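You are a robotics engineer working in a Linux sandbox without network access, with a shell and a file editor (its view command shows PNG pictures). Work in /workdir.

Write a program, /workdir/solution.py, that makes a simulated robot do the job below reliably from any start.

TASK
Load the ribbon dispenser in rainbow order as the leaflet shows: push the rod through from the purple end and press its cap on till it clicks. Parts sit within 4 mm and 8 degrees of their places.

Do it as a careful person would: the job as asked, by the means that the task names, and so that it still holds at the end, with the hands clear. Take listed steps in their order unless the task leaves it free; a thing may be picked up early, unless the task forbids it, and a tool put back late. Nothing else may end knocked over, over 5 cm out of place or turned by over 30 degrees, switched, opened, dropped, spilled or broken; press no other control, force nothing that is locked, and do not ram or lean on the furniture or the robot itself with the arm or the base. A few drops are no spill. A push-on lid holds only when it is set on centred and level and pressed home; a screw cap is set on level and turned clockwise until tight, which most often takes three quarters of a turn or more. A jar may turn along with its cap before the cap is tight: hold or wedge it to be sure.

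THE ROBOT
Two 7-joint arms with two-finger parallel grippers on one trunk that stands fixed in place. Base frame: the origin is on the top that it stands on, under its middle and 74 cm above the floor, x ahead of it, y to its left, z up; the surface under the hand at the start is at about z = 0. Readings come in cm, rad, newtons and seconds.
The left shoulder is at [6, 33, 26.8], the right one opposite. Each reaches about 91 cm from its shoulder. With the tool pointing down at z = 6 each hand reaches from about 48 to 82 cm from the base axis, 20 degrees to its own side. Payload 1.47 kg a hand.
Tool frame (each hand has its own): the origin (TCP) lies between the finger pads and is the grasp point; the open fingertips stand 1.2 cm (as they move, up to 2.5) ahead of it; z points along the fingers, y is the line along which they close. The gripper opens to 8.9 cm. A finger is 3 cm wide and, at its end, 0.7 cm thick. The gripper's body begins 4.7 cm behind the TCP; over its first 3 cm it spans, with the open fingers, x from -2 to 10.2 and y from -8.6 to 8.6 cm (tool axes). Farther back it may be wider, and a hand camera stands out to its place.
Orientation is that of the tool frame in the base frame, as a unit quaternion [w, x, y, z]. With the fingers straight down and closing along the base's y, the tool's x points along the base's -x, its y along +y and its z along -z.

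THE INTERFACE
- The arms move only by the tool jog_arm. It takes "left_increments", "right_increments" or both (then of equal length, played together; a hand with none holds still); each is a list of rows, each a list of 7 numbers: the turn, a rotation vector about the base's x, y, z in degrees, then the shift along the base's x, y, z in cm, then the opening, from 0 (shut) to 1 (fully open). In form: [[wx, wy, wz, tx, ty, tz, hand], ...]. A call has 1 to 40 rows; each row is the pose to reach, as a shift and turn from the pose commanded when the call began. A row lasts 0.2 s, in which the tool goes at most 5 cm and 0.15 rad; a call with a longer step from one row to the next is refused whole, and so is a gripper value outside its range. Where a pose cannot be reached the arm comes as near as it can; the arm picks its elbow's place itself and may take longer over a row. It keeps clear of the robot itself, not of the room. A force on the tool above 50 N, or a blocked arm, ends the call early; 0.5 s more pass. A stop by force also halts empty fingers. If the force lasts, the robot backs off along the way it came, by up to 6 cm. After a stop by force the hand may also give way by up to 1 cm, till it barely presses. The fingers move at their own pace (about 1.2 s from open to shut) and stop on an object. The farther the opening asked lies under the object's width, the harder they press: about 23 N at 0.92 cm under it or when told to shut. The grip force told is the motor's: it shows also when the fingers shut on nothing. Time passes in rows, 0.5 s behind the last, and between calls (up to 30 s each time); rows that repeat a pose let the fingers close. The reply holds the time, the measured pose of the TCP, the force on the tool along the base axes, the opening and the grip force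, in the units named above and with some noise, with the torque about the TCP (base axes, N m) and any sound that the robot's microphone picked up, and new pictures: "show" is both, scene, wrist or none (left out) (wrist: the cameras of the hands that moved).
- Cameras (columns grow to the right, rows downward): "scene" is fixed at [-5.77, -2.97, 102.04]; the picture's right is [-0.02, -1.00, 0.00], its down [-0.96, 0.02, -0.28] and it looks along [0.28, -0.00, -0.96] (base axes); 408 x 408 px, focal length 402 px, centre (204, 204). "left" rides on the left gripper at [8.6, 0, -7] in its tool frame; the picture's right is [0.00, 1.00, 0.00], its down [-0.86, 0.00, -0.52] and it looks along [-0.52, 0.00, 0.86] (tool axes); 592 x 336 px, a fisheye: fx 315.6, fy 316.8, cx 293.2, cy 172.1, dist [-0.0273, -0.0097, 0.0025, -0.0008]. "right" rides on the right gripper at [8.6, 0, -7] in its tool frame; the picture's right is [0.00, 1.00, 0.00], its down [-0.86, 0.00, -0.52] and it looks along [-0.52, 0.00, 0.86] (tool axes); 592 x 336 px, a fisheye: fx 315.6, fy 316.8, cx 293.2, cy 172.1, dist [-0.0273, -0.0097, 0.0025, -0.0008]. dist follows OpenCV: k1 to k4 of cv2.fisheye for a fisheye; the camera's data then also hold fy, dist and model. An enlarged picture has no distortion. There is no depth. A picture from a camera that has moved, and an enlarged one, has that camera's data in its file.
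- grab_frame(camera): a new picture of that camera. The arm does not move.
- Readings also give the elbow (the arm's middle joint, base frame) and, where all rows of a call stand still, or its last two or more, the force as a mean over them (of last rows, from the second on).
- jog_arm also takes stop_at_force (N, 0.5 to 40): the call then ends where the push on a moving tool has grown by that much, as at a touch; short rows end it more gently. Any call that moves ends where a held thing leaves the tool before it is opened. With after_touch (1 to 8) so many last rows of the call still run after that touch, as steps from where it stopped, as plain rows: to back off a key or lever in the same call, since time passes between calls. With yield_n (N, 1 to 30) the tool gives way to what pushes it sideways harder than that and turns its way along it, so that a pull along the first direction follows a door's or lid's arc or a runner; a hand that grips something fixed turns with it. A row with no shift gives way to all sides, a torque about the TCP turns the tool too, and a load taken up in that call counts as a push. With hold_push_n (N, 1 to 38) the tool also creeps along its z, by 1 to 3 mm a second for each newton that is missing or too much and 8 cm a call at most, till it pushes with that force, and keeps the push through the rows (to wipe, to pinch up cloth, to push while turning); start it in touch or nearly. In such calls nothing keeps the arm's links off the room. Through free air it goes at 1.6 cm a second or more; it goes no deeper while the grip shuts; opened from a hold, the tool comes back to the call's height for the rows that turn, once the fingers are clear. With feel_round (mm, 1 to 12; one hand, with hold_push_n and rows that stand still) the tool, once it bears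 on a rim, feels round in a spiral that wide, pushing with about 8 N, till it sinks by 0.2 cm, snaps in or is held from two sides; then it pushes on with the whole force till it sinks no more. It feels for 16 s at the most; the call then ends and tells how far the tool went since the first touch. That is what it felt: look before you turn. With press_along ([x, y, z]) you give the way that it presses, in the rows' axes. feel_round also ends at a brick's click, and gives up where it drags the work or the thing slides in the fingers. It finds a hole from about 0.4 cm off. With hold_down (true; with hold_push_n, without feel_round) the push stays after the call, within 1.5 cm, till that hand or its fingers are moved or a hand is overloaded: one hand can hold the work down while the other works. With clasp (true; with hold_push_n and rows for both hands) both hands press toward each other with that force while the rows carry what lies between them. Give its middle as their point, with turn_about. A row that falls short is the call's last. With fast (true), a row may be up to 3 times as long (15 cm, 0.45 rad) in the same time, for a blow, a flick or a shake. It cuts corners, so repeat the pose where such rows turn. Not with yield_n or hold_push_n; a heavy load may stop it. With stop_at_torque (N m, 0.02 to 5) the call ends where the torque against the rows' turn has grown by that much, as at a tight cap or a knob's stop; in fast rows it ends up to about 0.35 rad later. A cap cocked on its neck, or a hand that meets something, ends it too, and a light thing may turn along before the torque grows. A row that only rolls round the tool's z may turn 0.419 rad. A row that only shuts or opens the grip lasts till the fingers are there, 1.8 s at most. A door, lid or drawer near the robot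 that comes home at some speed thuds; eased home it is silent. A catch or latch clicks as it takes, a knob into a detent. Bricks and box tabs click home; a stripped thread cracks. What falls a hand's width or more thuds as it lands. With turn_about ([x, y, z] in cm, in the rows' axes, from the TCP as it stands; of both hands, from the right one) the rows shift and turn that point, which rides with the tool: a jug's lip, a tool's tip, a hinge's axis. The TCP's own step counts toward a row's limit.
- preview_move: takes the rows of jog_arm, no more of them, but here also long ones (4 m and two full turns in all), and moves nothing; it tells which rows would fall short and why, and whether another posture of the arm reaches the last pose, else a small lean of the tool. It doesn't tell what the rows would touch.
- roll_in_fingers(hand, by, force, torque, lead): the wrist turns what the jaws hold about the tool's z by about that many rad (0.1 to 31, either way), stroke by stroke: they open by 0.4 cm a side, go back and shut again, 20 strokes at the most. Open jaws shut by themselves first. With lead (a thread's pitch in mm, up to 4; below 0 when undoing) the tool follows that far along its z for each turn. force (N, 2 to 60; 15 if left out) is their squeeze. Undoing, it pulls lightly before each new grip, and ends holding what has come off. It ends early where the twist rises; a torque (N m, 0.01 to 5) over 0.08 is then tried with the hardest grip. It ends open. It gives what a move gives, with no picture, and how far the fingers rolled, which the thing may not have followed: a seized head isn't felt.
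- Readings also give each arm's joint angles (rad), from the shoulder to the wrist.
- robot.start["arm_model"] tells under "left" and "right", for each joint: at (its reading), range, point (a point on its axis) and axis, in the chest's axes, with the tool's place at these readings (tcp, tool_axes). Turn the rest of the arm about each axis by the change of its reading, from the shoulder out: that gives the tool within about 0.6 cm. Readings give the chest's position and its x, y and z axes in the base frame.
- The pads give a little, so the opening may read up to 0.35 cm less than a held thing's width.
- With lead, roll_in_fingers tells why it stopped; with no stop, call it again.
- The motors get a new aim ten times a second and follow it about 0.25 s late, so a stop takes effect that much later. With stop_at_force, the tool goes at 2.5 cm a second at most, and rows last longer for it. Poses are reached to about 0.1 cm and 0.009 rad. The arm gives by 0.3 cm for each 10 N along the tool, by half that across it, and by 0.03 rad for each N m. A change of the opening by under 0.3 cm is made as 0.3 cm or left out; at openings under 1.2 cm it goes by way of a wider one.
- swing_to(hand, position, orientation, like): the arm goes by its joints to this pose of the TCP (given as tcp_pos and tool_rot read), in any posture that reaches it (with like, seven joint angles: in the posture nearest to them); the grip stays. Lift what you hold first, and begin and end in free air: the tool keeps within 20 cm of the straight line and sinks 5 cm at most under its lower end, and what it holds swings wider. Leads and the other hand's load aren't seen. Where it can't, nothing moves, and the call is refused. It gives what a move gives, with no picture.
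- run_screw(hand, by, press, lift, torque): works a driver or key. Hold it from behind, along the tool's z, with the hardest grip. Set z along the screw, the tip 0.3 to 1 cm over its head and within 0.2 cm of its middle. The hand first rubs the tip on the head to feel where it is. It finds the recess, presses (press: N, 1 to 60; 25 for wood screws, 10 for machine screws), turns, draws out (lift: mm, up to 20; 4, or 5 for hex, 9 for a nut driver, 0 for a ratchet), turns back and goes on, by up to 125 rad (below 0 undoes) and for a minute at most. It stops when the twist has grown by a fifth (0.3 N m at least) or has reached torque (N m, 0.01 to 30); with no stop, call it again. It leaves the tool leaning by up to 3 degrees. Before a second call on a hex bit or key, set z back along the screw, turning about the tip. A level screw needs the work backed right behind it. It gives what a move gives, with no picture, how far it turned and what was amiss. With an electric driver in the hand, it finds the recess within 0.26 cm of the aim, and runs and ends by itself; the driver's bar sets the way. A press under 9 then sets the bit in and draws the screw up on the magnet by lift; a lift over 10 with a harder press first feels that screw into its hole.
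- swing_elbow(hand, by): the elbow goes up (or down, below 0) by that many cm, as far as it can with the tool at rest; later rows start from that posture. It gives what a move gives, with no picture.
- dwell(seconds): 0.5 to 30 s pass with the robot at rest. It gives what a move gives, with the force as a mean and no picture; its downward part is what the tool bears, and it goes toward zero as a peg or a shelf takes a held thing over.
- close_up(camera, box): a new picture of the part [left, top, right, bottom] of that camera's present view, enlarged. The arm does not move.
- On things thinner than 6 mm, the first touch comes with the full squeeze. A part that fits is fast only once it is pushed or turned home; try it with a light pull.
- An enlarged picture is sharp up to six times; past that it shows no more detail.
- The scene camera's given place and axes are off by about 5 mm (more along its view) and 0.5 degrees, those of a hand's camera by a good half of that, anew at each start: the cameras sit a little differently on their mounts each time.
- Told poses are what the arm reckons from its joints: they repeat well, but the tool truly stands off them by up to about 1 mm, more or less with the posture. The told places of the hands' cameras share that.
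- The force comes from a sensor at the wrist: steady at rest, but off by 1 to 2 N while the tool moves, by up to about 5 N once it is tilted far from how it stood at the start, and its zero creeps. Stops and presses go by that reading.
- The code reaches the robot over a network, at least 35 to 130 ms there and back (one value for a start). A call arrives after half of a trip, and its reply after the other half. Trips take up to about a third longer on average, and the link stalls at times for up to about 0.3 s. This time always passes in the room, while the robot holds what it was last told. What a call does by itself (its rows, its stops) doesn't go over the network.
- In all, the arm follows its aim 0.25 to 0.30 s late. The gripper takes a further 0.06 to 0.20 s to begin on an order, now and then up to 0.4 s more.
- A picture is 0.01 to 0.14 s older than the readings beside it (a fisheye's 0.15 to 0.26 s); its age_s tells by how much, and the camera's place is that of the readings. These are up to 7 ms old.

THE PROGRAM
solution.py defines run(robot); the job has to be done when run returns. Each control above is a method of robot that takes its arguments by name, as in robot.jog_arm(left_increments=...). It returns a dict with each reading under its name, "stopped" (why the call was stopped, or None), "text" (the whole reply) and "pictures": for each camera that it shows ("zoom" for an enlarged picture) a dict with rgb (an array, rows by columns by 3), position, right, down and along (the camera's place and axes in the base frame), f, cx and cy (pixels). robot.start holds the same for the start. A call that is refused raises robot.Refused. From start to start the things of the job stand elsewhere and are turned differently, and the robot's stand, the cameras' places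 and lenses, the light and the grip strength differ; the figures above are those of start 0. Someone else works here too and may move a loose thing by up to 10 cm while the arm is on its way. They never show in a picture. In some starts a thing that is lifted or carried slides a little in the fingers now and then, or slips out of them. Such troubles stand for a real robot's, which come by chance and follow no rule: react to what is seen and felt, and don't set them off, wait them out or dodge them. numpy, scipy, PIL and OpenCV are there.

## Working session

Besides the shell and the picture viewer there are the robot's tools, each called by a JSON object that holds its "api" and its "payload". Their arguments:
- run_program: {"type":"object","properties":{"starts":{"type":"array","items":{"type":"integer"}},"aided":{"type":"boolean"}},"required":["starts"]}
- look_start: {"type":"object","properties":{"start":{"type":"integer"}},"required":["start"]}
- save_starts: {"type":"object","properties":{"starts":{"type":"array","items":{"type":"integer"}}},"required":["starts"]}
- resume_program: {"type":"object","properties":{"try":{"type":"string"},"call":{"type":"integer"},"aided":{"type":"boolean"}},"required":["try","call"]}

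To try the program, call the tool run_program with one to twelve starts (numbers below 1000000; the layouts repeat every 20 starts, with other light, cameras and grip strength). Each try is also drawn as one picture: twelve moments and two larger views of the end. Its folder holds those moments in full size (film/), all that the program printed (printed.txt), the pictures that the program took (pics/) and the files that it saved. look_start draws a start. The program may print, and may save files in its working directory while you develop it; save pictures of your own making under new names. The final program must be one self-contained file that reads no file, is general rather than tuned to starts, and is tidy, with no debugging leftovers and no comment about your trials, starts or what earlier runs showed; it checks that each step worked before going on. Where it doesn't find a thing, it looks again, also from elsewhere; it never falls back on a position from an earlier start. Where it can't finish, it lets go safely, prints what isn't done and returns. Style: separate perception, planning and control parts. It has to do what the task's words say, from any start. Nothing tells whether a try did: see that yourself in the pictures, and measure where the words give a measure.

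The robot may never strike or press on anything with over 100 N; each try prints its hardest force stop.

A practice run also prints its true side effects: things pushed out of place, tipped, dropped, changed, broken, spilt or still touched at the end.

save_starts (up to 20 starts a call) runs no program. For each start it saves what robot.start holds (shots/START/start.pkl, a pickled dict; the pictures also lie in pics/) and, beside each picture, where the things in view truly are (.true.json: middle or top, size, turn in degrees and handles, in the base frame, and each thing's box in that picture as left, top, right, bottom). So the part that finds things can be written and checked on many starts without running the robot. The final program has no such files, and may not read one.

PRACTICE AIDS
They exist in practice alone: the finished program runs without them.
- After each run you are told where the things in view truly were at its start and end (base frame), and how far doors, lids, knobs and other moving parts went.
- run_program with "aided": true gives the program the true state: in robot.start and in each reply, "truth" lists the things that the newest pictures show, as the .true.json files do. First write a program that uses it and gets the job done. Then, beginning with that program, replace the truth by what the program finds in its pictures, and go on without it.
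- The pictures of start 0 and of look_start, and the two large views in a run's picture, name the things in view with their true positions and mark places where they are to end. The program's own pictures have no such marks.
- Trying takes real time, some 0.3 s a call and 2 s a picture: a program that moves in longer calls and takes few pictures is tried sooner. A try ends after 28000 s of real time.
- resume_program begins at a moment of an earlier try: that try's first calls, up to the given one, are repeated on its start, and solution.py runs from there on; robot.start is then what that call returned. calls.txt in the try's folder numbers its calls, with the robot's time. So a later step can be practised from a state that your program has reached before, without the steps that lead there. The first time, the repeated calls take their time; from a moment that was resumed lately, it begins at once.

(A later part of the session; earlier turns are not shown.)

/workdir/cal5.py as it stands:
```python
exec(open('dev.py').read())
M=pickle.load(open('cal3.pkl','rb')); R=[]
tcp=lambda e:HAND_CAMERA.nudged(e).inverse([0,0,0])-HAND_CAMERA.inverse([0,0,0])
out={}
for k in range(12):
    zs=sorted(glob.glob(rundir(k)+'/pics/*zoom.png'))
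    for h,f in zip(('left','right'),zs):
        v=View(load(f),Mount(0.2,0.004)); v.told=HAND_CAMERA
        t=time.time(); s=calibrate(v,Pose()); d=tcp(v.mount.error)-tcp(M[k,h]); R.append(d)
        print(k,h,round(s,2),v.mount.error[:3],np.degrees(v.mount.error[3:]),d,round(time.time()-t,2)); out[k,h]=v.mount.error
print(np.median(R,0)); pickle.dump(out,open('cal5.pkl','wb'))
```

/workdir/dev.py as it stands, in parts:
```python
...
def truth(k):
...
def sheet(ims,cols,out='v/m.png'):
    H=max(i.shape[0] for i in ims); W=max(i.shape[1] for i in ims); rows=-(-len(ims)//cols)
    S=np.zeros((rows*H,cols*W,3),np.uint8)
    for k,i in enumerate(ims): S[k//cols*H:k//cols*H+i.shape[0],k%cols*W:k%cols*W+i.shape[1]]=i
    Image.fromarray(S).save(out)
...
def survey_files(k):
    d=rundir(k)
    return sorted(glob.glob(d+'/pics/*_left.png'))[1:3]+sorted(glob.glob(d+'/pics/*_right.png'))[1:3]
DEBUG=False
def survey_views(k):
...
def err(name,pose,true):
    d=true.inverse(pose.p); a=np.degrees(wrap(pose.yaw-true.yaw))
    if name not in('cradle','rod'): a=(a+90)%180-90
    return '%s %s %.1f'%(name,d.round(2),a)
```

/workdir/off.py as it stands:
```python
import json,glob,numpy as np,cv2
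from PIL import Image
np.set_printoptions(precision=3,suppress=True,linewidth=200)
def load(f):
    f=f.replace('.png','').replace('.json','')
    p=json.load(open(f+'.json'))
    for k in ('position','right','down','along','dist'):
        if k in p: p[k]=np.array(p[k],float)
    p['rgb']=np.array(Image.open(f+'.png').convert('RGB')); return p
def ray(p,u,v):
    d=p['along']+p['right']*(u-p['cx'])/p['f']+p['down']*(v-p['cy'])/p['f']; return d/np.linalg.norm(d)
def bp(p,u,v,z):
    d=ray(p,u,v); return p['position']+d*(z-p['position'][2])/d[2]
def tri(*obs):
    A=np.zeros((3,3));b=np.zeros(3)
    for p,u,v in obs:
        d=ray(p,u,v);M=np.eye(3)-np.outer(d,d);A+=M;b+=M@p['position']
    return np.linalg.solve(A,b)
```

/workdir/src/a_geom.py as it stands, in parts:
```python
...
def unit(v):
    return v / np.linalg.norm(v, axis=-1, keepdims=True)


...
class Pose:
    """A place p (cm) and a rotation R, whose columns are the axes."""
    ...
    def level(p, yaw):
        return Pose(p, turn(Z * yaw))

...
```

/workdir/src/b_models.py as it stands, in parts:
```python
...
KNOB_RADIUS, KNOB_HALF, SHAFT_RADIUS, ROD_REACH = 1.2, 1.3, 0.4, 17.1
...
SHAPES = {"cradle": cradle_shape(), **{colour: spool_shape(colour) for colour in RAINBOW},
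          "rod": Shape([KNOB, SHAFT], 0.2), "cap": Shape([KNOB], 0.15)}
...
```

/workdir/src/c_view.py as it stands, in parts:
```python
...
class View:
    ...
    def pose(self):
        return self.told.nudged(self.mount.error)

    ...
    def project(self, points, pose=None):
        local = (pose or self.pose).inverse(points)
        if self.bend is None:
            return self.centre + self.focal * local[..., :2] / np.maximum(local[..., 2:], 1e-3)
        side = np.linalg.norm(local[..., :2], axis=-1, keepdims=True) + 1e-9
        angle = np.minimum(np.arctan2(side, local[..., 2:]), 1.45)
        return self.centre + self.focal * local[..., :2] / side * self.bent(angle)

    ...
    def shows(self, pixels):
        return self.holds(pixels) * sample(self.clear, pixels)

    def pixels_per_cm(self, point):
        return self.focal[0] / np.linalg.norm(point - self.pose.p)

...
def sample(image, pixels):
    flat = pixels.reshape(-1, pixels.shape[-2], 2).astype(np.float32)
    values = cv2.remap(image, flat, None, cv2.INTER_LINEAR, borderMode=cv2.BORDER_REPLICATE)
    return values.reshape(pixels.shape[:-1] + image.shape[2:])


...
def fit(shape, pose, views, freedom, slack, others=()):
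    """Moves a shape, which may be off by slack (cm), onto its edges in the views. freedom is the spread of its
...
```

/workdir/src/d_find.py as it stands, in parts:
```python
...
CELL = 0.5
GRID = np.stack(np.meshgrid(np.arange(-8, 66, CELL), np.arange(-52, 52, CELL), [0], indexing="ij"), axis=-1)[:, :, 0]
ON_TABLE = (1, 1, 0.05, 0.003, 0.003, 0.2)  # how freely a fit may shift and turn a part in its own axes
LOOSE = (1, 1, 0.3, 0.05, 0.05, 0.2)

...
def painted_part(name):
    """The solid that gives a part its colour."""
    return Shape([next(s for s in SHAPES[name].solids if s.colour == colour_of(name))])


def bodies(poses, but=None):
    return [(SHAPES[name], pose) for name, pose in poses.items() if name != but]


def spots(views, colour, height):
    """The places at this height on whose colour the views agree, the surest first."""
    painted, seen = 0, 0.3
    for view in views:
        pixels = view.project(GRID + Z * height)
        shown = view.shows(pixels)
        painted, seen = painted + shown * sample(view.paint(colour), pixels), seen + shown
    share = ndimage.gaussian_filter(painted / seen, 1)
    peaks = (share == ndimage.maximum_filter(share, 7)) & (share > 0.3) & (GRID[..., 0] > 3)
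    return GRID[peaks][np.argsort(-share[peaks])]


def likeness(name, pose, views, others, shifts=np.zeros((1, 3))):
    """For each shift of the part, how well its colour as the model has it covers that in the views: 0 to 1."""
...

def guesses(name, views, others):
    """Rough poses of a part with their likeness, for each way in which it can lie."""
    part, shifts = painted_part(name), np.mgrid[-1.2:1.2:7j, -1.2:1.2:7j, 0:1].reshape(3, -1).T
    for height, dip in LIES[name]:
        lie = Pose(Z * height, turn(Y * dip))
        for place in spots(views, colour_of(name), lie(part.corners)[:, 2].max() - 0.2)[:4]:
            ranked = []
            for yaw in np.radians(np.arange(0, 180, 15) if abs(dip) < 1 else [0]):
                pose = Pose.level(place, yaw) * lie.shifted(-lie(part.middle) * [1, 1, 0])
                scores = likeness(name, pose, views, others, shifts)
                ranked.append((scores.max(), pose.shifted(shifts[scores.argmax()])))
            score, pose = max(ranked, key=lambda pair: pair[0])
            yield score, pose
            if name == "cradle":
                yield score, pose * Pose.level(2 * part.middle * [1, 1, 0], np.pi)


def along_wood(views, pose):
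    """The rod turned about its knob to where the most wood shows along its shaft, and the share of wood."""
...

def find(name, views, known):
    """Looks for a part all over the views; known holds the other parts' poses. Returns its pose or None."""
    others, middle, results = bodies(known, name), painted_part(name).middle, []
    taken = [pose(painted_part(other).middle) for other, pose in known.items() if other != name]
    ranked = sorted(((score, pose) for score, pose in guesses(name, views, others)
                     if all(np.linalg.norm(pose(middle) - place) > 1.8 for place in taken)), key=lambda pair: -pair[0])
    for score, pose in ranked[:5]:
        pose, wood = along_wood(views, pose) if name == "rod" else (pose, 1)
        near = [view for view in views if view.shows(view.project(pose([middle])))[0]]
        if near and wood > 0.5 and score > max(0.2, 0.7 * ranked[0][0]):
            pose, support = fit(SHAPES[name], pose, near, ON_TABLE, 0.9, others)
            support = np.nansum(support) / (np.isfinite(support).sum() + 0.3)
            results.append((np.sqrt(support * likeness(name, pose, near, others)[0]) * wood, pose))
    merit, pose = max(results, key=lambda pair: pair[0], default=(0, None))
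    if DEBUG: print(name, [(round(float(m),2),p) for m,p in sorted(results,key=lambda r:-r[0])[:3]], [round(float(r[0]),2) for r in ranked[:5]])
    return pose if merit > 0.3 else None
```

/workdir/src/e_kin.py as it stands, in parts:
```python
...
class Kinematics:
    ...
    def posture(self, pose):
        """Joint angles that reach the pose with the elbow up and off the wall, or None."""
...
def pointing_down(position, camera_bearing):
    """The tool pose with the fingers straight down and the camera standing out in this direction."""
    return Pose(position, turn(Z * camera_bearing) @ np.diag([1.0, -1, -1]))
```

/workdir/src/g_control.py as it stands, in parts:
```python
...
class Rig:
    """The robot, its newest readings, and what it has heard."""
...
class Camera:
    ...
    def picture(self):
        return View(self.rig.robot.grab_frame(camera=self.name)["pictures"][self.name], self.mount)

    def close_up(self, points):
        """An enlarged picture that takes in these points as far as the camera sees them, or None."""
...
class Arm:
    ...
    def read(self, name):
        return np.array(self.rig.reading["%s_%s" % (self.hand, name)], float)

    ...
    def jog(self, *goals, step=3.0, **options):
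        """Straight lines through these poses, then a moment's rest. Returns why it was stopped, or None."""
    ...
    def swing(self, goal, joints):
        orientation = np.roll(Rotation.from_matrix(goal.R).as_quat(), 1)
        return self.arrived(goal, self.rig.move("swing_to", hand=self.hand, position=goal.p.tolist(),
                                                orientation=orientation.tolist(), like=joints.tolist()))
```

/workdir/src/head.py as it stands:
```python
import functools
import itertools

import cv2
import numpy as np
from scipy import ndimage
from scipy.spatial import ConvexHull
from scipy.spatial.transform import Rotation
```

View /workdir/v/m.png

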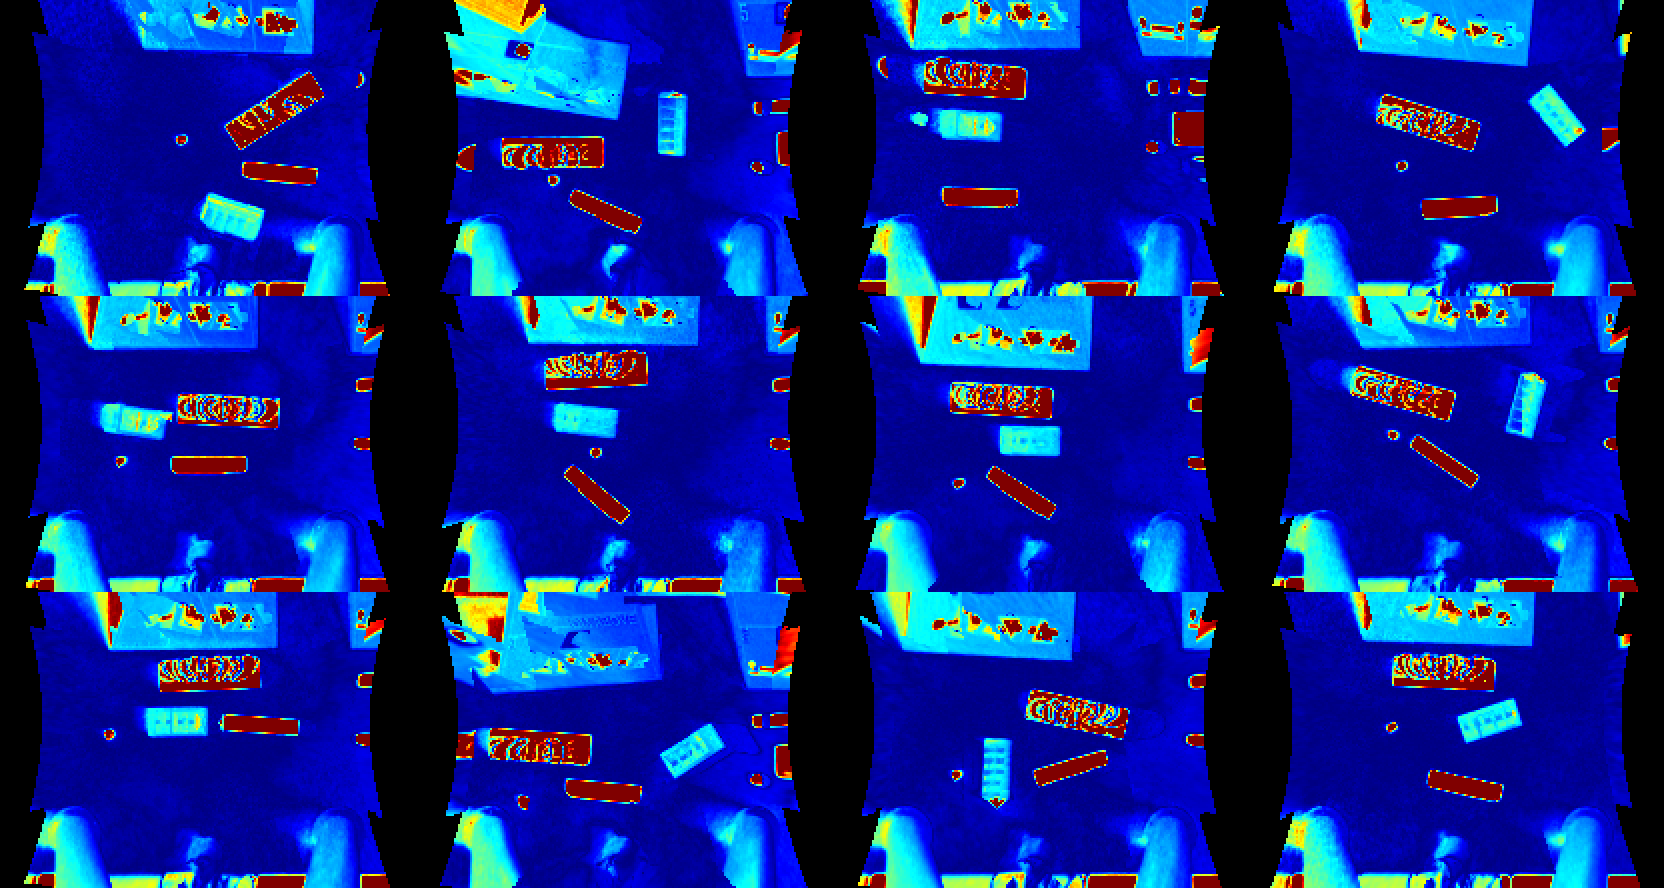

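```bash
cd /workdir; cat > t_survey.py <<'E'
def run(robot):
    rig=Rig(robot)
    def go(arm,pose):
        q=arm.kinematics.posture(pose)
        if q is None: print('no posture',pose); return False
        st=arm.swing(pose,q)
        if st or np.abs(q-arm.joints).max()>0.2 or arm.read('elbow')[1]>35.5: print(arm.hand,pose,st,q,arm.joints,arm.read('elbow'))
        return True
    park={a:pointing_down([44,34,32] if a.side>0 else [44,-38,32],a.side*np.pi/2) for a in rig.arms}
    for arm in sorted(rig.arms,key=lambda a:a.side*a.pose.p[1]): go(arm,park[arm])
    for arm in rig.arms:
        for x,y in ((33,29),(30,14),(33,0)):
            go(arm,pointing_down([x,arm.side*y,25],arm.side*np.pi/2)); arm.jog(arm.aim)
            arm.camera.picture()
        robot.close_up(camera=arm.hand,box=[125,0,461,336])
        go(arm,park[arm])
E
./build.sh solution.py src/head.py src/a_geom.py src/b_models.py src/c_view.py src/e_kin.py src/g_control.py t_survey.py
```

```text
(no output)
```

{"api": "run_program", "payload": {"starts": [12,13,14,15,16,17,18,19]}}

```text
start 12: the program ran to its end; ended at 32 s after 24 calls; force stops 0; side effects: none; picture: runs/007_start12/film.png
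truly, at the start (base frame, cm): dispenser cradle middle [34.4, 22.2, 2.9], turned 174.0 degrees; red ribbon spool middle [32.7, -10.8, 4.2], turned 0.0 degrees; orange ribbon spool middle [32.7, 4.8, 4.2], turned 0.0 degrees; yellow ribbon spool middle [32.8, -16.0, 4.2], turned 0.0 degrees; green ribbon spool middle [32.7, -0.4, 4.2], turned 0.0 degrees; blue ribbon spool middle [32.7, -5.6, 4.2], turned 0.0 degrees; wooden rod middle [22.8, -6.3, 2.0], turned 84.0 degrees; purple end cap middle [12.6, -5.0, 1.2], turned 115.0 degrees; spool rest middle [32.7, -5.6, 1.8], turned -90.0 degrees; leaflet middle [59.3, -9.5, 13.3], turned -80.0 degrees; rod rest middle [22.7, -6.7, 1.1], turned -96.0 degrees
truly, at the end (base frame, cm): dispenser cradle middle [34.4, 22.2, 2.9], turned 174.0 degrees; red ribbon spool middle [32.7, -10.8, 4.2], turned 0.0 degrees; orange ribbon spool middle [32.7, 4.8, 4.2], turned 0.0 degrees; yellow ribbon spool middle [32.8, -16.0, 4.2], turned 0.0 degrees; green ribbon spool middle [32.7, -0.4, 4.2], turned 0.0 degrees; blue ribbon spool middle [32.7, -5.6, 4.2], turned 0.0 degrees; wooden rod middle [22.8, -6.3, 2.0], turned 84.0 degrees; purple end cap middle [12.6, -5.0, 1.2], turned 115.0 degrees; letter a block middle [43.5, -48.8, 1.4], turned -87.0 degrees; letter o block middle [43.9, -54.0, 1.4], turned -94.0 degrees; thumb nut middle [29.0, -48.5, 0.6], turned 0.0 degrees; letter k block middle [43.5, -59.2, 1.4], turned -90.0 degrees; leaflet middle [59.3, -9.5, 13.3], turned -80.0 degrees; leaflet middle [60.9, -67.0, 13.3], turned -90.0 degrees; stamp mount middle [33.5, -67.0, 2.0], turned -90.0 degrees

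start 13: the program ran to its end; ended at 33 s after 24 calls; force stops 0; side effects: none; picture: runs/007_start13/film.png
truly, at the start (base frame, cm): dispenser cradle middle [33.8, -18.8, 2.9], turned -22.0 degrees; red ribbon spool middle [34.4, 0.2, 4.2], turned 17.0 degrees; orange ribbon spool middle [29.8, 15.2, 4.2], turned 17.0 degrees; yellow ribbon spool middle [35.9, -4.7, 4.2], turned 17.0 degrees; green ribbon spool middle [31.4, 10.2, 4.2], turned 17.0 degrees; blue ribbon spool middle [32.9, 5.2, 4.2], turned 17.0 degrees; wooden rod middle [18.0, 1.4, 2.0], turned 82.0 degrees; purple end cap middle [18.7, 18.0, 1.2], turned 80.0 degrees; leaflet middle [55.9, -0.7, 13.3], turned -96.0 degrees; spool rest middle [32.9, 5.2, 1.8], turned -73.0 degrees; letter a block middle [38.5, -38.8, 1.4], turned -87.0 degrees; rod rest middle [17.9, 1.1, 1.1], turned -98.0 degrees; thumb nut middle [24.0, -38.5, 0.6], turned 0.0 degrees; letter o block middle [38.9, -44.0, 1.4], turned -94.0 degrees
truly, at the end (base frame, cm): dispenser cradle middle [33.8, -18.8, 2.9], turned -22.0 degrees; red ribbon spool middle [34.4, 0.2, 4.2], turned 17.0 degrees; orange ribbon spool middle [29.8, 15.2, 4.2], turned 17.0 degrees; yellow ribbon spool middle [35.9, -4.7, 4.2], turned 17.0 degrees; green ribbon spool middle [31.4, 10.2, 4.2], turned 17.0 degrees; blue ribbon spool middle [32.9, 5.2, 4.2], turned 17.0 degrees; wooden rod middle [18.0, 1.4, 2.0], turned 82.0 degrees; purple end cap middle [18.7, 18.0, 1.2], turned 80.0 degrees; letter a block middle [38.5, -38.8, 1.4], turned -87.0 degrees; letter o block middle [38.9, -44.0, 1.4], turned -94.0 degrees; leaflet middle [55.9, -57.0, 13.3], turned -90.0 degrees; letter k block middle [38.5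, -49.2, 1.4], turned -90.0 degrees; thumb nut middle [24.0, -38.5, 0.6], turned 0.0 degrees; stamp mount middle [28.5, -57.0, 2.0], turned -90.0 degrees; leaflet middle [55.9, -0.7, 13.3], turned -96.0 degrees; spool rest middle [32.9, 5.2, 1.8], turned -73.0 degrees

start 14: the program ran to its end; ended at 34 s after 24 calls; force stops 0; side effects: none; picture: runs/007_start14/film.png
truly, at the start (base frame, cm): dispenser cradle middle [27.3, -5.6, 2.9], turned -96.0 degrees; red ribbon spool middle [40.4, -5.4, 4.2], turned 0.0 degrees; orange ribbon spool middle [40.3, 10.2, 4.2], turned 0.0 degrees; yellow ribbon spool middle [40.4, -10.6, 4.2], turned 0.0 degrees; green ribbon spool middle [40.3, 5.0, 4.2], turned 0.0 degrees; blue ribbon spool middle [40.3, -0.2, 4.2], turned 0.0 degrees; wooden rod middle [15.1, -5.6, 2.0], turned 108.0 degrees; purple end cap middle [25.1, 8.3, 1.2], turned 111.0 degrees; leaflet middle [57.6, -4.2, 13.3], turned -90.0 degrees; spool rest middle [40.3, -0.2, 1.8], turned -90.0 degrees; rod rest middle [15.2, -5.9, 1.1], turned -72.0 degrees; letter a block middle [38.5, -43.8, 1.4], turned -87.0 degrees
truly, at the end (base frame, cm): dispenser cradle middle [27.3, -5.6, 2.9], turned -96.0 degrees; red ribbon spool middle [40.4, -5.4, 4.2], turned 0.0 degrees; orange ribbon spool middle [40.3, 10.2, 4.2], turned 0.0 degrees; yellow ribbon spool middle [40.4, -10.6, 4.2], turned 0.0 degrees; green ribbon spool middle [40.3, 5.0, 4.2], turned 0.0 degrees; blue ribbon spool middle [40.3, -0.2, 4.2], turned 0.0 degrees; wooden rod middle [15.1, -5.6, 2.0], turned 108.0 degrees; purple end cap middle [25.1, 8.3, 1.2], turned 111.0 degrees; letter a block middle [38.5, -43.8, 1.4], turned -87.0 degrees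; letter o block middle [38.9, -49.0, 1.4], turned -94.0 degrees; letter k block middle [38.5, -54.2, 1.4], turned -90.0 degrees; leaflet middle [55.9, -62.0, 13.3], turned -90.0 degrees; thumb nut middle [24.0, -43.5, 0.6], turned 0.0 degrees; stamp mount middle [28.5, -62.0, 2.0], turned -90.0 degrees; leaflet middle [57.6, -4.2, 13.3], turned -90.0 degrees

start 15: the program ran to its end; ended at 33 s after 24 calls; force stops 0; side effects: none; picture: runs/007_start15/film.png
truly, at the start (base frame, cm): dispenser cradle middle [34.8, -18.9, 2.9], turned 91.0 degrees; red ribbon spool middle [37.8, 1.0, 4.2], turned 5.0 degrees; orange ribbon spool middle [36.4, 16.5, 4.2], turned 5.0 degrees; yellow ribbon spool middle [38.2, -4.2, 4.2], turned 5.0 degrees; green ribbon spool middle [36.9, 11.3, 4.2], turned 5.0 degrees; blue ribbon spool middle [37.3, 6.2, 4.2], turned 5.0 degrees; wooden rod middle [23.2, 6.7, 2.0], turned 128.0 degrees; purple end cap middle [32.5, 25.1, 1.2], turned 60.0 degrees; leaflet middle [55.2, 2.0, 13.3], turned -88.0 degrees; spool rest middle [37.3, 6.2, 1.8], turned -85.0 degrees; letter a block middle [38.5, -38.8, 1.4], turned -87.0 degrees; rod rest middle [23.4, 6.5, 1.1], turned -52.0 degrees; letter o block middle [38.9, -44.0, 1.4], turned -94.0 degrees; thumb nut middle [24.0, -38.5, 0.6], turned 0.0 degrees; letter k block middle [38.5, -49.2, 1.4], turned -90.0 degrees; leaflet middle [55.9, -57.0, 13.3], turned -90.0 degrees
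truly, at the end (base frame, cm): dispenser cradle middle [34.8, -18.9, 2.9], turned 91.0 degrees; red ribbon spool middle [37.8, 1.0, 4.2], turned 5.0 degrees; orange ribbon spool middle [36.4, 16.5, 4.2], turned 5.0 degrees; yellow ribbon spool middle [38.2, -4.2, 4.2], turned 5.0 degrees; green ribbon spool middle [36.9, 11.3, 4.2], turned 5.0 degrees; blue ribbon spool middle [37.3, 6.2, 4.2], turned 5.0 degrees; wooden rod middle [23.2, 6.7, 2.0], turned 128.0 degrees; purple end cap middle [32.5, 25.1, 1.2], turned 60.0 degrees; letter a block middle [38.5, -38.8, 1.4], turned -87.0 degrees; letter o block middle [38.9, -44.0, 1.4], turned -94.0 degrees; leaflet middle [55.9, -57.0, 13.3], turned -90.0 degrees; letter k block middle [38.5, -49.2, 1.4], turned -90.0 degrees; thumb nut middle [24.0, -38.5, 0.6], turned 0.0 degrees; stamp mount middle [28.5, -57.0, 2.0], turned -90.0 degrees; leaflet middle [55.2, 2.0, 13.3], turned -88.0 degrees; spool rest middle [37.3, 6.2, 1.8], turned -85.0 degrees

start 16: the program ran to its end; ended at 32 s after 24 calls; force stops 0; side effects: none; picture: runs/007_start16/film.png
truly, at the start (base frame, cm): dispenser cradle middle [12.9, -9.5, 2.9], turned -69.0 degrees; red ribbon spool middle [42.6, 1.7, 4.2], turned 17.0 degrees; orange ribbon spool middle [37.9, 16.6, 4.2], turned 17.0 degrees; yellow ribbon spool middle [44.1, -3.3, 4.2], turned 17.0 degrees; green ribbon spool middle [39.5, 11.6, 4.2], turned 17.0 degrees; blue ribbon spool middle [41.0, 6.6, 4.2], turned 17.0 degrees; wooden rod middle [30.6, -20.2, 2.0], turned 94.0 degrees; purple end cap middle [27.6, -4.9, 1.2], turned 121.0 degrees; spool rest middle [41.0, 6.6, 1.8], turned -73.0 degrees; rod rest middle [30.6, -20.6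, 1.1], turned -86.0 degrees; leaflet middle [60.9, -11.5, 13.3], turned -89.0 degrees; letter a block middle [43.5, -48.8, 1.4], turned -87.0 degrees; thumb nut middle [29.0, -48.5, 0.6], turned 0.0 degrees; letter o block middle [43.9, -54.0, 1.4], turned -94.0 degrees
truly, at the end (base frame, cm): dispenser cradle middle [12.9, -9.5, 2.9], turned -69.0 degrees; red ribbon spool middle [42.6, 1.7, 4.2], turned 17.0 degrees; orange ribbon spool middle [37.9, 16.6, 4.2], turned 17.0 degrees; yellow ribbon spool middle [44.1, -3.3, 4.2], turned 17.0 degrees; green ribbon spool middle [39.5, 11.6, 4.2], turned 17.0 degrees; blue ribbon spool middle [41.0, 6.6, 4.2], turned 17.0 degrees; wooden rod middle [30.6, -20.2, 2.0], turned 94.0 degrees; purple end cap middle [27.6, -4.9, 1.2], turned 121.0 degrees; letter a block middle [43.5, -48.8, 1.4], turned -87.0 degrees; letter o block middle [43.9, -54.0, 1.4], turned -94.0 degrees; thumb nut middle [29.0, -48.5, 0.6], turned 0.0 degrees; letter k block middle [43.5, -59.2, 1.4], turned -90.0 degrees; rod rest middle [30.6, -20.6, 1.1], turned -86.0 degrees; leaflet middle [60.9, -11.5, 13.3], turned -89.0 degrees; leaflet middle [60.9, -67.0, 13.3], turned -90.0 degrees; spool rest middle [41.0, 6.6, 1.8], turned -73.0 degrees

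start 17: the program ran to its end; ended at 31 s after 24 calls; force stops 0; side effects: none; picture: runs/007_start17/film.png
truly, at the start (base frame, cm): dispenser cradle middle [27.6, 11.2, 2.9], turned -175.0 degrees; red ribbon spool middle [44.0, 2.0, 4.2], turned 8.0 degrees; orange ribbon spool middle [41.8, 17.4, 4.2], turned 8.0 degrees; yellow ribbon spool middle [44.8, -3.2, 4.2], turned 8.0 degrees; green ribbon spool middle [42.5, 12.3, 4.2], turned 8.0 degrees; blue ribbon spool middle [43.3, 7.1, 4.2], turned 8.0 degrees; wooden rod middle [19.2, -6.4, 2.0], turned 70.0 degrees; purple end cap middle [15.0, 14.0, 1.2], turned 127.0 degrees; spool rest middle [43.3, 7.1, 1.8], turned -82.0 degrees; leaflet middle [61.6, 2.7, 13.3], turned -86.0 degrees; rod rest middle [19.1, -6.8, 1.1], turned -110.0 degrees; letter a block middle [43.5, -38.8, 1.4], turned -87.0 degrees; thumb nut middle [29.0, -38.5, 0.6], turned 0.0 degrees
truly, at the end (base frame, cm): dispenser cradle middle [27.6, 11.2, 2.9], turned -175.0 degrees; red ribbon spool middle [44.0, 2.0, 4.2], turned 8.0 degrees; orange ribbon spool middle [41.8, 17.4, 4.2], turned 8.0 degrees; yellow ribbon spool middle [44.8, -3.2, 4.2], turned 8.0 degrees; green ribbon spool middle [42.5, 12.3, 4.2], turned 8.0 degrees; blue ribbon spool middle [43.3, 7.1, 4.2], turned 8.0 degrees; wooden rod middle [19.2, -6.4, 2.0], turned 70.0 degrees; purple end cap middle [15.0, 14.0, 1.2], turned 127.0 degrees; letter a block middle [43.5, -38.8, 1.4], turned -87.0 degrees; letter o block middle [43.9, -44.0, 1.4], turned -94.0 degrees; letter k block middle [43.5, -49.2, 1.4], turned -90.0 degrees; leaflet middle [60.9, -57.0, 13.3], turned -90.0 degrees; thumb nut middle [29.0, -38.5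, 0.6], turned 0.0 degrees; stamp mount middle [33.5, -57.0, 2.0], turned -90.0 degrees; spool rest middle [43.3, 7.1, 1.8], turned -82.0 degrees; metal frame middle [23.7, -57.0, 1.4], turned -90.0 degrees

start 18: the program ran to its end; ended at 33 s after 24 calls; force stops 0; side effects: none; picture: runs/007_start18/film.png
truly, at the start (base frame, cm): dispenser cradle middle [41.5, 15.1, 2.9], turned -172.0 degrees; red ribbon spool middle [34.8, -16.1, 4.2], turned -29.0 degrees; orange ribbon spool middle [42.4, -2.4, 4.2], turned -29.0 degrees; yellow ribbon spool middle [32.3, -20.6, 4.2], turned -29.0 degrees; green ribbon spool middle [39.8, -7.0, 4.2], turned -29.0 degrees; blue ribbon spool middle [37.3, -11.5, 4.2], turned -29.0 degrees; wooden rod middle [20.3, -17.0, 2.0], turned 58.0 degrees; purple end cap middle [21.0, 0.4, 1.2], turned 109.0 degrees; spool rest middle [37.3, -11.5, 1.8], turned -119.0 degrees; rod rest middle [20.1, -17.3, 1.1], turned -122.0 degrees; leaflet middle [63.3, -2.9, 13.3], turned -90.0 degrees
truly, at the end (base frame, cm): dispenser cradle middle [41.5, 15.1, 2.9], turned -172.0 degrees; red ribbon spool middle [34.8, -16.1, 4.2], turned -29.0 degrees; orange ribbon spool middle [42.4, -2.4, 4.2], turned -29.0 degrees; yellow ribbon spool middle [32.3, -20.6, 4.2], turned -29.0 degrees; green ribbon spool middle [39.8, -7.0, 4.2], turned -29.0 degrees; blue ribbon spool middle [37.3, -11.5, 4.2], turned -29.0 degrees; wooden rod middle [20.3, -17.0, 2.0], turned 58.0 degrees; purple end cap middle [21.0, 0.4, 1.2], turned 109.0 degrees; letter a block middle [43.5, -48.8, 1.4], turned -87.0 degrees; letter o block middle [43.9, -54.0, 1.4], turned -94.0 degrees; thumb nut middle [29.0, -48.5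, 0.6], turned 0.0 degrees; letter k block middle [43.5, -59.2, 1.4], turned -90.0 degrees; leaflet middle [60.9, -67.0, 13.3], turned -90.0 degrees; spool rest middle [37.3, -11.5, 1.8], turned -119.0 degrees; stamp mount middle [33.5, -67.0, 2.0], turned -90.0 degrees; rod rest middle [20.1, -17.3, 1.1], turned -122.0 degrees

start 19: the program ran to its end; ended at 33 s after 24 calls; force stops 0; side effects: none; picture: runs/007_start19/film.png
truly, at the start (base frame, cm): dispenser cradle middle [13.0, 8.7, 2.9], turned 3.0 degrees; red ribbon spool middle [43.1, -11.9, 4.2], turned 15.0 degrees; orange ribbon spool middle [39.2, 3.2, 4.2], turned 15.0 degrees; yellow ribbon spool middle [44.4, -16.9, 4.2], turned 15.0 degrees; green ribbon spool middle [40.5, -1.8, 4.2], turned 15.0 degrees; blue ribbon spool middle [41.8, -6.9, 4.2], turned 15.0 degrees; wooden rod middle [27.5, -3.0, 2.0], turned 83.0 degrees; purple end cap middle [22.8, 20.0, 1.2], turned 113.0 degrees; spool rest middle [41.8, -6.9, 1.8], turned -75.0 degrees; rod rest middle [27.5, -3.4, 1.1], turned -97.0 degrees; leaflet middle [61.3, 10.3, 13.3], turned -89.0 degrees; letter a block middle [43.5, -38.8, 1.4], turned -87.0 degrees; thumb nut middle [29.0, -38.5, 0.6], turned 0.0 degrees
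truly, at the end (base frame, cm): dispenser cradle middle [13.0, 8.7, 2.9], turned 3.0 degrees; red ribbon spool middle [43.1, -11.9, 4.2], turned 15.0 degrees; orange ribbon spool middle [39.2, 3.2, 4.2], turned 15.0 degrees; yellow ribbon spool middle [44.4, -16.9, 4.2], turned 15.0 degrees; green ribbon spool middle [40.5, -1.8, 4.2], turned 15.0 degrees; blue ribbon spool middle [41.8, -6.9, 4.2], turned 15.0 degrees; wooden rod middle [27.5, -3.0, 2.0], turned 83.0 degrees; purple end cap middle [22.8, 20.0, 1.2], turned 113.0 degrees; letter a block middle [43.5, -38.8, 1.4], turned -87.0 degrees; letter o block middle [43.9, -44.0, 1.4], turned -94.0 degrees; letter k block middle [43.5, -49.2, 1.4], turned -90.0 degrees; leaflet middle [60.9, -57.0, 13.3], turned -90.0 degrees; thumb nut middle [29.0, -38.5, 0.6], turned 0.0 degrees; leaflet middle [61.3, 10.3, 13.3], turned -89.0 degrees; stamp mount middle [33.5, -57.0, 2.0], turned -90.0 degrees; metal frame middle [23.7, -57.0, 1.4], turned -90.0 degrees
```

```bash
cd /workdir; python3 - <<'E'
s=open('src/d_find.py').read()
s=s.replace('''def spots(views, colour, height):
    """The places at this height on whose colour the views agree, the surest first."""''','''def bare_table(views):
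    """The cells of the grid that some view shows in the table's own tint, whatever their brightness."""
    bare, middle = False, np.linalg.norm(GRID - [26, 0, 0], axis=-1) < 26
    for view in views:
        pixels, rgb = view.project(GRID), cv2.GaussianBlur(view.rgb, (0, 0), 1.5) + 4
        shown, tint = view.shows(pixels) > 0.5, sample(rgb / rgb.mean(axis=2, keepdims=True), pixels)
        bare = bare | (shown & (np.linalg.norm(tint - np.median(tint[shown & middle], axis=0), axis=2) < 0.03))
    return ndimage.binary_opening(ndimage.binary_closing(bare), np.ones((2, 2)))


def clutter(views, bare, known):
    """The height of whatever else stands on the table, taken to rise steeply from its outline."""
    seen, covered = False, False
    for view in views:
        mask = np.zeros(view.rgb.shape[:2], np.float32)
        for shape, pose in bodies(known):
            for solid in shape.solids:
                cv2.fillConvexPoly(mask, cv2.convexHull(view.project(pose(solid.corners)).round().astype(np.int32)), 1)
        pixels = view.project(GRID)
        shown, hidden = view.shows(pixels) > 0.5, sample(cv2.dilate(mask, np.ones((7, 7))), pixels) > 0.5
        seen, covered = seen | (shown & ~hidden), covered | (shown & hidden)
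    taken = ndimage.binary_opening(~bare & (seen | ~covered), np.ones((2, 2)))
    taken = ndimage.binary_fill_holes(taken & (GRID[..., 0] > 8) & (np.abs(GRID[..., 1]) < 40) | ~(seen | covered)
                                      & (GRID[..., 0] > 8)) | taken & (GRID[..., 0] > 14)
    return np.where(taken, np.maximum(1.8 * CELL * ndimage.distance_transform_edt(taken), 2.4), 0)


def spots(views, colour, height, region):
    """The places of a region on whose colour at this height the views agree, the surest first."""''')
s=s.replace("(GRID[..., 0] > 3)\n","region\n")
s=s.replace("def guesses(name, views, others):","def guesses(name, views, others, region):").replace("max() - 0.2)[:4]","max() - 0.2, region)[:3]")
a=s.index('def find(')
s=s[:a]+'''def hole_ahead(views, cap):
    """The cap's pose, turned end for end if the views show its dark hole at the other end."""
    ring = np.array([[0, np.sin(a), np.cos(a)] for a in np.arange(8) * np.pi / 4])
    vote = 0
    for view, end in itertools.product(views, (1, -1)):
        face = cap(X * end * KNOB_HALF)
        facing = end * cap.axis @ unit(view.pose.p - face)
        inner, outer = (view.project(cap(X * end * KNOB_HALF + ring * r)) for r in (0.2, 0.88))
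        if facing > 0.2 and view.shows(outer).min() > 0.5:
            inner, outer = (np.median(sample(view.hsv[..., 2], pixels)) for pixels in (inner, outer))
            vote += end * facing * view.pixels_per_cm(face) * np.clip(0.78 - inner / (outer + 0.01), -0.2, 0.2)
    return cap if vote >= 0 else cap * Pose.level([0, 0, 0], np.pi)


def find(name, views, known, region, hints=()):
    """Looks for a part in a region of the table and at the poses hinted; known holds the other parts' poses.
    Returns its pose or None."""
    others, middle, results = bodies(known, name), painted_part(name).middle, []
    taken = [pose(painted_part(other).middle) for other, pose in known.items() if other != name]
    ranked = [(likeness(name, pose, views, others)[0], pose, 1) for pose in hints]
    for score, pose in guesses(name, views, others, region):
        if all(np.linalg.norm(pose(middle) - place) > 1.8 for place in taken):
            ranked.append((score, *(along_wood(views, pose) if name == "rod" else (pose, 1))))
    ranked = sorted((entry for entry in ranked if entry[2] > 0.5), key=lambda entry: -entry[0] * entry[2])
    for score, pose, wood in ranked[:4]:
        near = [view for view in views if view.shows(view.project(pose([middle])))[0]]
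        if near and score > max(0.2, 0.75 * ranked[0][0]):
            pose, support = fit(SHAPES[name], pose, near, ON_TABLE if name == "cradle" else LOOSE, 0.9, others)
            support = np.nansum(support) / (np.isfinite(support).sum() + 0.3)
            results.append((np.sqrt(support * likeness(name, pose, near, others)[0]) * wood, pose))
    merit, pose = max(results, key=lambda pair: pair[0], default=(0, None))
    if DEBUG: print(name, [(round(float(m),2),p) for m,p in sorted(results,key=lambda r:-r[0])[:3]], [round(float(r[0]),2) for r in ranked[:5]])
    MERIT.append((merit, sorted([m for m,p in results if np.linalg.norm(p.p-pose.p)>1]+[0])[-1]))
    if merit < 0.3:
        return None
    return (hole_ahead(views, pose) if name == "cap" else pose).upright
'''
s=s.replace("LOOSE = (1, 1, 0.3, 0.05, 0.05, 0.2)","LOOSE = (0.5, 0.5, 0.3, 0.02, 0.02, 0.2)")
open('src/d_find.py','w').write(s)
s=open('dev.py').read()
s=s.replace('''sorted(glob.glob(d+'/pics/*_left.png'))[1:3]+sorted(glob.glob(d+'/pics/*_right.png'))[1:3]''','''sorted(glob.glob(d+'/pics/*_left.png'))[1:3+(k>11)]+sorted(glob.glob(d+'/pics/*_right.png'))[1:3+(k>11)]''')
s=s.replace("DEBUG=False","DEBUG=False; MERIT=[]")
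s=s.replace("if name not in('cradle','rod'):","if name not in('cradle','rod','cap'):")
s=s.replace("return '%s %s %.1f'%(name,d.round(2),a)","return '%s %.2f/%.0f'%(name[:3],np.linalg.norm(d),a)")
open('dev.py','w').write(s)
E
sed -i 's/range(12)/range(20)/; s/d=tcp(v.mount.error)-tcp(M\[k,h\])/d=np.zeros(3)/' cal5.py; python3 cal5.py | tail -17 | cut -c1-70
cat > f1.py <<'E'
exec(open('dev.py').read())
DEBUG='-d' in sys.argv
for k in [int(a) for a in sys.argv[1:] if a[0]!='-']:
    V=survey_views(k); P,T=truth(k); known={}; t=time.time(); out=[]
    bare=bare_table(V); region=(ndimage.distance_transform_edt(~bare)*CELL<5)&(GRID[...,0]>3)
    for name in SHAPES:
        p=find(name,V,known,region)
        if p is None: out.append(name+' MISSING'); continue
        known[name]=p; out.append(err(name,p,P[name])+' (%.2f %.2f)'%MERIT[-1])
    H=clutter(V,bare,known)
    pickle.dump(({n:(p.p,p.R) for n,p in known.items()},H),open('v/world%d.pkl'%k,'wb'))
    print(k,round(time.time()-t,1),' | '.join(out),flush=True)
E
export OMP_NUM_THREADS=1 OPENBLAS_NUM_THREADS=1; python3 f1.py 0 1 2 3 4 5 6 7 8 9 > v/o1.txt & python3 f1.py 10 11 12 13 14 15 16 17 18 19 > v/o2.txt; wait; cat v/o1.txt v/o2.txt
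cat > m2.py <<'E'
exec(open('dev.py').read())
ims=[]
for k in range(20):
    K,H=pickle.load(open('v/world%d.pkl'%k,'rb'))
    im=cv2.applyColorMap(np.clip(H/12*255,0,255).astype(np.uint8),cv2.COLORMAP_JET)[...,::-1].copy(); im[H==0]=(90,90,90)
    ims.append(np.pad(cv2.resize(im[::-1,::-1],None,fx=1.6,fy=1.6,interpolation=cv2.INTER_NEAREST),((2,2),(2,2),(0,0))))
sheet(ims,5)
E
python3 m2.py
```

```text
12 left 0.82 [ 0.105 -0.156  0.244] [ 0.034 -0.038 -0.014] [0. 0. 0.] 
12 right 0.83 [-0.074  0.038  0.333] [-0.021 -0.198 -0.292] [0. 0. 0.]
13 left 0.74 [ 0.139 -0.06  -0.091] [ 0.05  -0.035 -0.166] [0. 0. 0.] 
13 right 0.78 [-0.033  0.027  0.021] [-0.067  0.015  0.029] [0. 0. 0.]
14 left 0.75 [-0.14  -0.335 -0.598] [ 0.031 -0.072 -0.042] [0. 0. 0.] 
14 right 0.43 [0.052 0.03  0.256] [0.046 0.054 0.014] [0. 0. 0.] 0.3
15 left 0.74 [ 0.098  0.071 -0.128] [-0.02   0.031  0.08 ] [0. 0. 0.] 
15 right 0.81 [ 0.112 -0.36  -0.403] [0.064 0.028 0.164] [0. 0. 0.] 0.
16 left 0.77 [-0.052  0.003 -0.109] [-0.015 -0.045 -0.144] [0. 0. 0.] 
16 right 0.83 [-0.233 -0.233  0.294] [ 0.056 -0.191  0.038] [0. 0. 0.]
17 left 0.77 [-0.203  0.078 -0.121] [-0.068 -0.027 -0.024] [0. 0. 0.] 
17 right 0.82 [ 0.062 -0.044 -0.42 ] [-0.023 -0.045  0.033] [0. 0. 0.]
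18 left 0.79 [-0.078  0.04   0.148] [-0.027  0.035  0.029] [0. 0. 0.] 
18 right 0.81 [ 0.188 -0.045  0.056] [-0.05   0.1    0.098] [0. 0. 0.]
19 left 0.79 [0.042 0.285 0.092] [-0.032 -0.096 -0.302] [0. 0. 0.] 0.2
19 right 0.81 [ 0.087 -0.007  0.053] [-0.041 -0.173 -0.093] [0. 0. 0.]
[0. 0. 0.]
0 16.5 cra 0.11/0 (0.68 0.54) | red 0.11/-1 (0.55 0.00) | ora 0.17/-0 (0.57 0.00) | yel 0.29/0 (0.52 0.36) | gre 0.17/-1 (0.54 0.00) | blu 0.21/-0 (0.63 0.00) | rod 0.30/-1 (0.50 0.00) | cap 0.18/2 (0.71 0.44)
1 19.6 cra 0.10/-0 (0.58 0.38) | red 0.11/-2 (0.50 0.00) | ora 0.14/-1 (0.37 0.31) | yel 0.13/-2 (0.56 0.00) | gre 0.15/-2 (0.48 0.00) | blu 0.10/-2 (0.58 0.00) | rod 0.25/-1 (0.45 0.00) | cap 0.24/0 (0.74 0.00)
2 22.1 cra 0.14/0 (0.75 0.54) | red 0.10/2 (0.55 0.00) | ora 0.12/1 (0.43 0.35) | yel 0.15/2 (0.52 0.00) | gre 0.11/3 (0.50 0.00) | blu 0.13/2 (0.67 0.00) | rod 0.14/-1 (0.59 0.00) | cap 0.09/-180 (0.67 0.37)
3 19.0 cradle MISSING | red 0.18/1 (0.59 0.00) | ora 0.18/1 (0.50 0.00) | yel 0.20/1 (0.54 0.00) | gre 0.17/1 (0.50 0.00) | blu 0.20/1 (0.58 0.00) | rod 0.30/-1 (0.57 0.00) | cap 0.26/1 (0.74 0.00)
4 22.3 cra 0.12/-1 (0.68 0.53) | red 0.16/2 (0.51 0.00) | ora 0.20/4 (0.49 0.00) | yel 0.33/3 (0.53 0.00) | gre 0.16/4 (0.51 0.00) | blu 0.16/3 (0.53 0.00) | rod 0.31/0 (0.55 0.00) | cap 0.15/2 (0.66 0.35)
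5 19.1 cradle MISSING | red 0.19/3 (0.54 0.00) | ora 0.24/3 (0.55 0.00) | yel 0.24/3 (0.47 0.00) | gre 0.22/2 (0.44 0.00) | blu 0.17/2 (0.52 0.00) | rod 0.51/-0 (0.59 0.00) | cap 0.34/-178 (0.70 0.00)
6 21.0 cra 0.18/0 (0.74 0.61) | red 0.15/1 (0.60 0.00) | ora 0.16/2 (0.51 0.00) | yel 0.23/1 (0.54 0.00) | gre 0.19/1 (0.63 0.00) | blu 0.19/1 (0.59 0.00) | rod 0.28/0 (0.58 0.00) | cap 0.21/2 (0.72 0.61)
7 20.1 cradle MISSING | red 0.14/1 (0.53 0.00) | ora 0.23/1 (0.40 0.33) | yel 0.18/0 (0.50 0.00) | gre 0.21/1 (0.46 0.00) | blu 0.11/-0 (0.63 0.00) | rod 0.21/0 (0.61 0.42) | cap 0.31/-0 (0.75 0.00)
8 24.7 cra 0.07/1 (0.79 0.66) | red 0.04/0 (0.62 0.00) | ora 0.02/-0 (0.53 0.00) | yel 0.09/0 (0.53 0.00) | gre 0.03/-0 (0.59 0.00) | blu 0.04/0 (0.62 0.00) | rod 0.14/-0 (0.57 0.37) | cap 0.08/0 (0.68 0.37)
9 21.2 cra 0.18/0 (0.71 0.60) | red 0.16/1 (0.63 0.00) | ora 0.18/-0 (0.37 0.32) | yel 0.23/1 (0.54 0.00) | gre 0.24/-0 (0.49 0.00) | blu 0.24/0 (0.58 0.45) | rod 0.29/-2 (0.52 0.00) | cap 0.13/-179 (0.65 0.41)
10 21.2 cra 0.15/-1 (0.59 0.44) | red 0.13/2 (0.67 0.00) | ora 0.15/3 (0.52 0.00) | yel 0.23/2 (0.54 0.36) | gre 0.11/3 (0.55 0.00) | blu 0.16/2 (0.58 0.00) | rod 0.16/0 (0.59 0.32) | cap 12.10/-143 (0.84 0.73)
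11 19.6 cradle MISSING | red 0.23/1 (0.60 0.00) | ora 0.31/1 (0.43 0.00) | yel 0.25/0 (0.54 0.00) | gre 0.24/1 (0.51 0.00) | blu 0.25/1 (0.58 0.00) | rod 0.24/0 (0.53 0.00) | cap 0.25/1 (0.71 0.00)
12 24.0 cradle MISSING | red 0.15/0 (0.56 0.00) | ora 0.16/-0 (0.57 0.00) | yel 0.22/0 (0.59 0.00) | gre 0.14/0 (0.60 0.00) | blu 0.12/-0 (0.64 0.00) | rod 0.25/1 (0.56 0.00) | cap 0.36/-179 (0.77 0.00)
13 33.9 cra 0.10/0 (0.73 0.59) | red 0.08/-1 (0.65 0.00) | ora 0.09/-1 (0.59 0.00) | yel 0.13/-0 (0.60 0.00) | gre 0.12/-1 (0.58 0.00) | blu 0.11/-1 (0.67 0.00) | rod 0.12/0 (0.59 0.44) | cap 0.16/1 (0.79 0.49)
14 35.1 cra 0.17/-0 (0.71 0.54) | red 0.23/3 (0.56 0.00) | ora 0.24/3 (0.44 0.00) | yel 0.24/2 (0.53 0.00) | gre 0.22/2 (0.53 0.00) | blu 0.26/2 (0.55 0.00) | rod 0.18/1 (0.55 0.00) | cap 0.19/-180 (0.68 0.53)
15 33.5 cra 0.08/0 (0.76 0.65) | red 0.04/1 (0.59 0.00) | ora 0.09/1 (0.54 0.00) | yel 0.10/0 (0.56 0.00) | gre 0.10/1 (0.51 0.00) | blu 0.06/0 (0.65 0.00) | rod 0.05/-1 (0.64 0.00) | cap 0.08/-179 (0.74 0.41)
16 27.8 cra 0.23/-0 (0.74 0.57) | red 0.12/-0 (0.62 0.00) | ora 0.13/-1 (0.59 0.00) | yel 0.15/-1 (0.58 0.00) | gre 0.14/-1 (0.55 0.00) | blu 0.10/-1 (0.63 0.00) | rod 0.23/-2 (0.52 0.44) | cap 0.17/1 (0.81 0.40)
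17 26.9 cradle MISSING | red 0.11/-2 (0.54 0.00) | ora 0.21/-2 (0.53 0.00) | yel 0.24/-2 (0.49 0.00) | gre 0.16/-1 (0.51 0.00) | blu 0.18/-2 (0.57 0.00) | rod 0.41/-1 (0.54 0.16) | cap 0.45/178 (0.65 0.00)
18 23.5 cradle MISSING | red 0.04/5 (0.58 0.00) | ora 0.12/3 (0.53 0.00) | yel 0.12/3 (0.51 0.00) | gre 0.10/4 (0.52 0.00) | blu 0.08/5 (0.52 0.00) | rod 0.33/-1 (0.48 0.00) | cap 0.16/5 (0.74 0.00)
19 28.4 cra 0.24/1 (0.65 0.54) | red 0.14/-2 (0.53 0.00) | ora 0.17/-2 (0.56 0.00) | yel 0.20/-1 (0.60 0.00) | gre 0.15/-2 (0.60 0.00) | blu 0.12/-2 (0.62 0.00) | rod 0.25/1 (0.60 0.00) | cap 0.32/2 (0.70 0.56)
```

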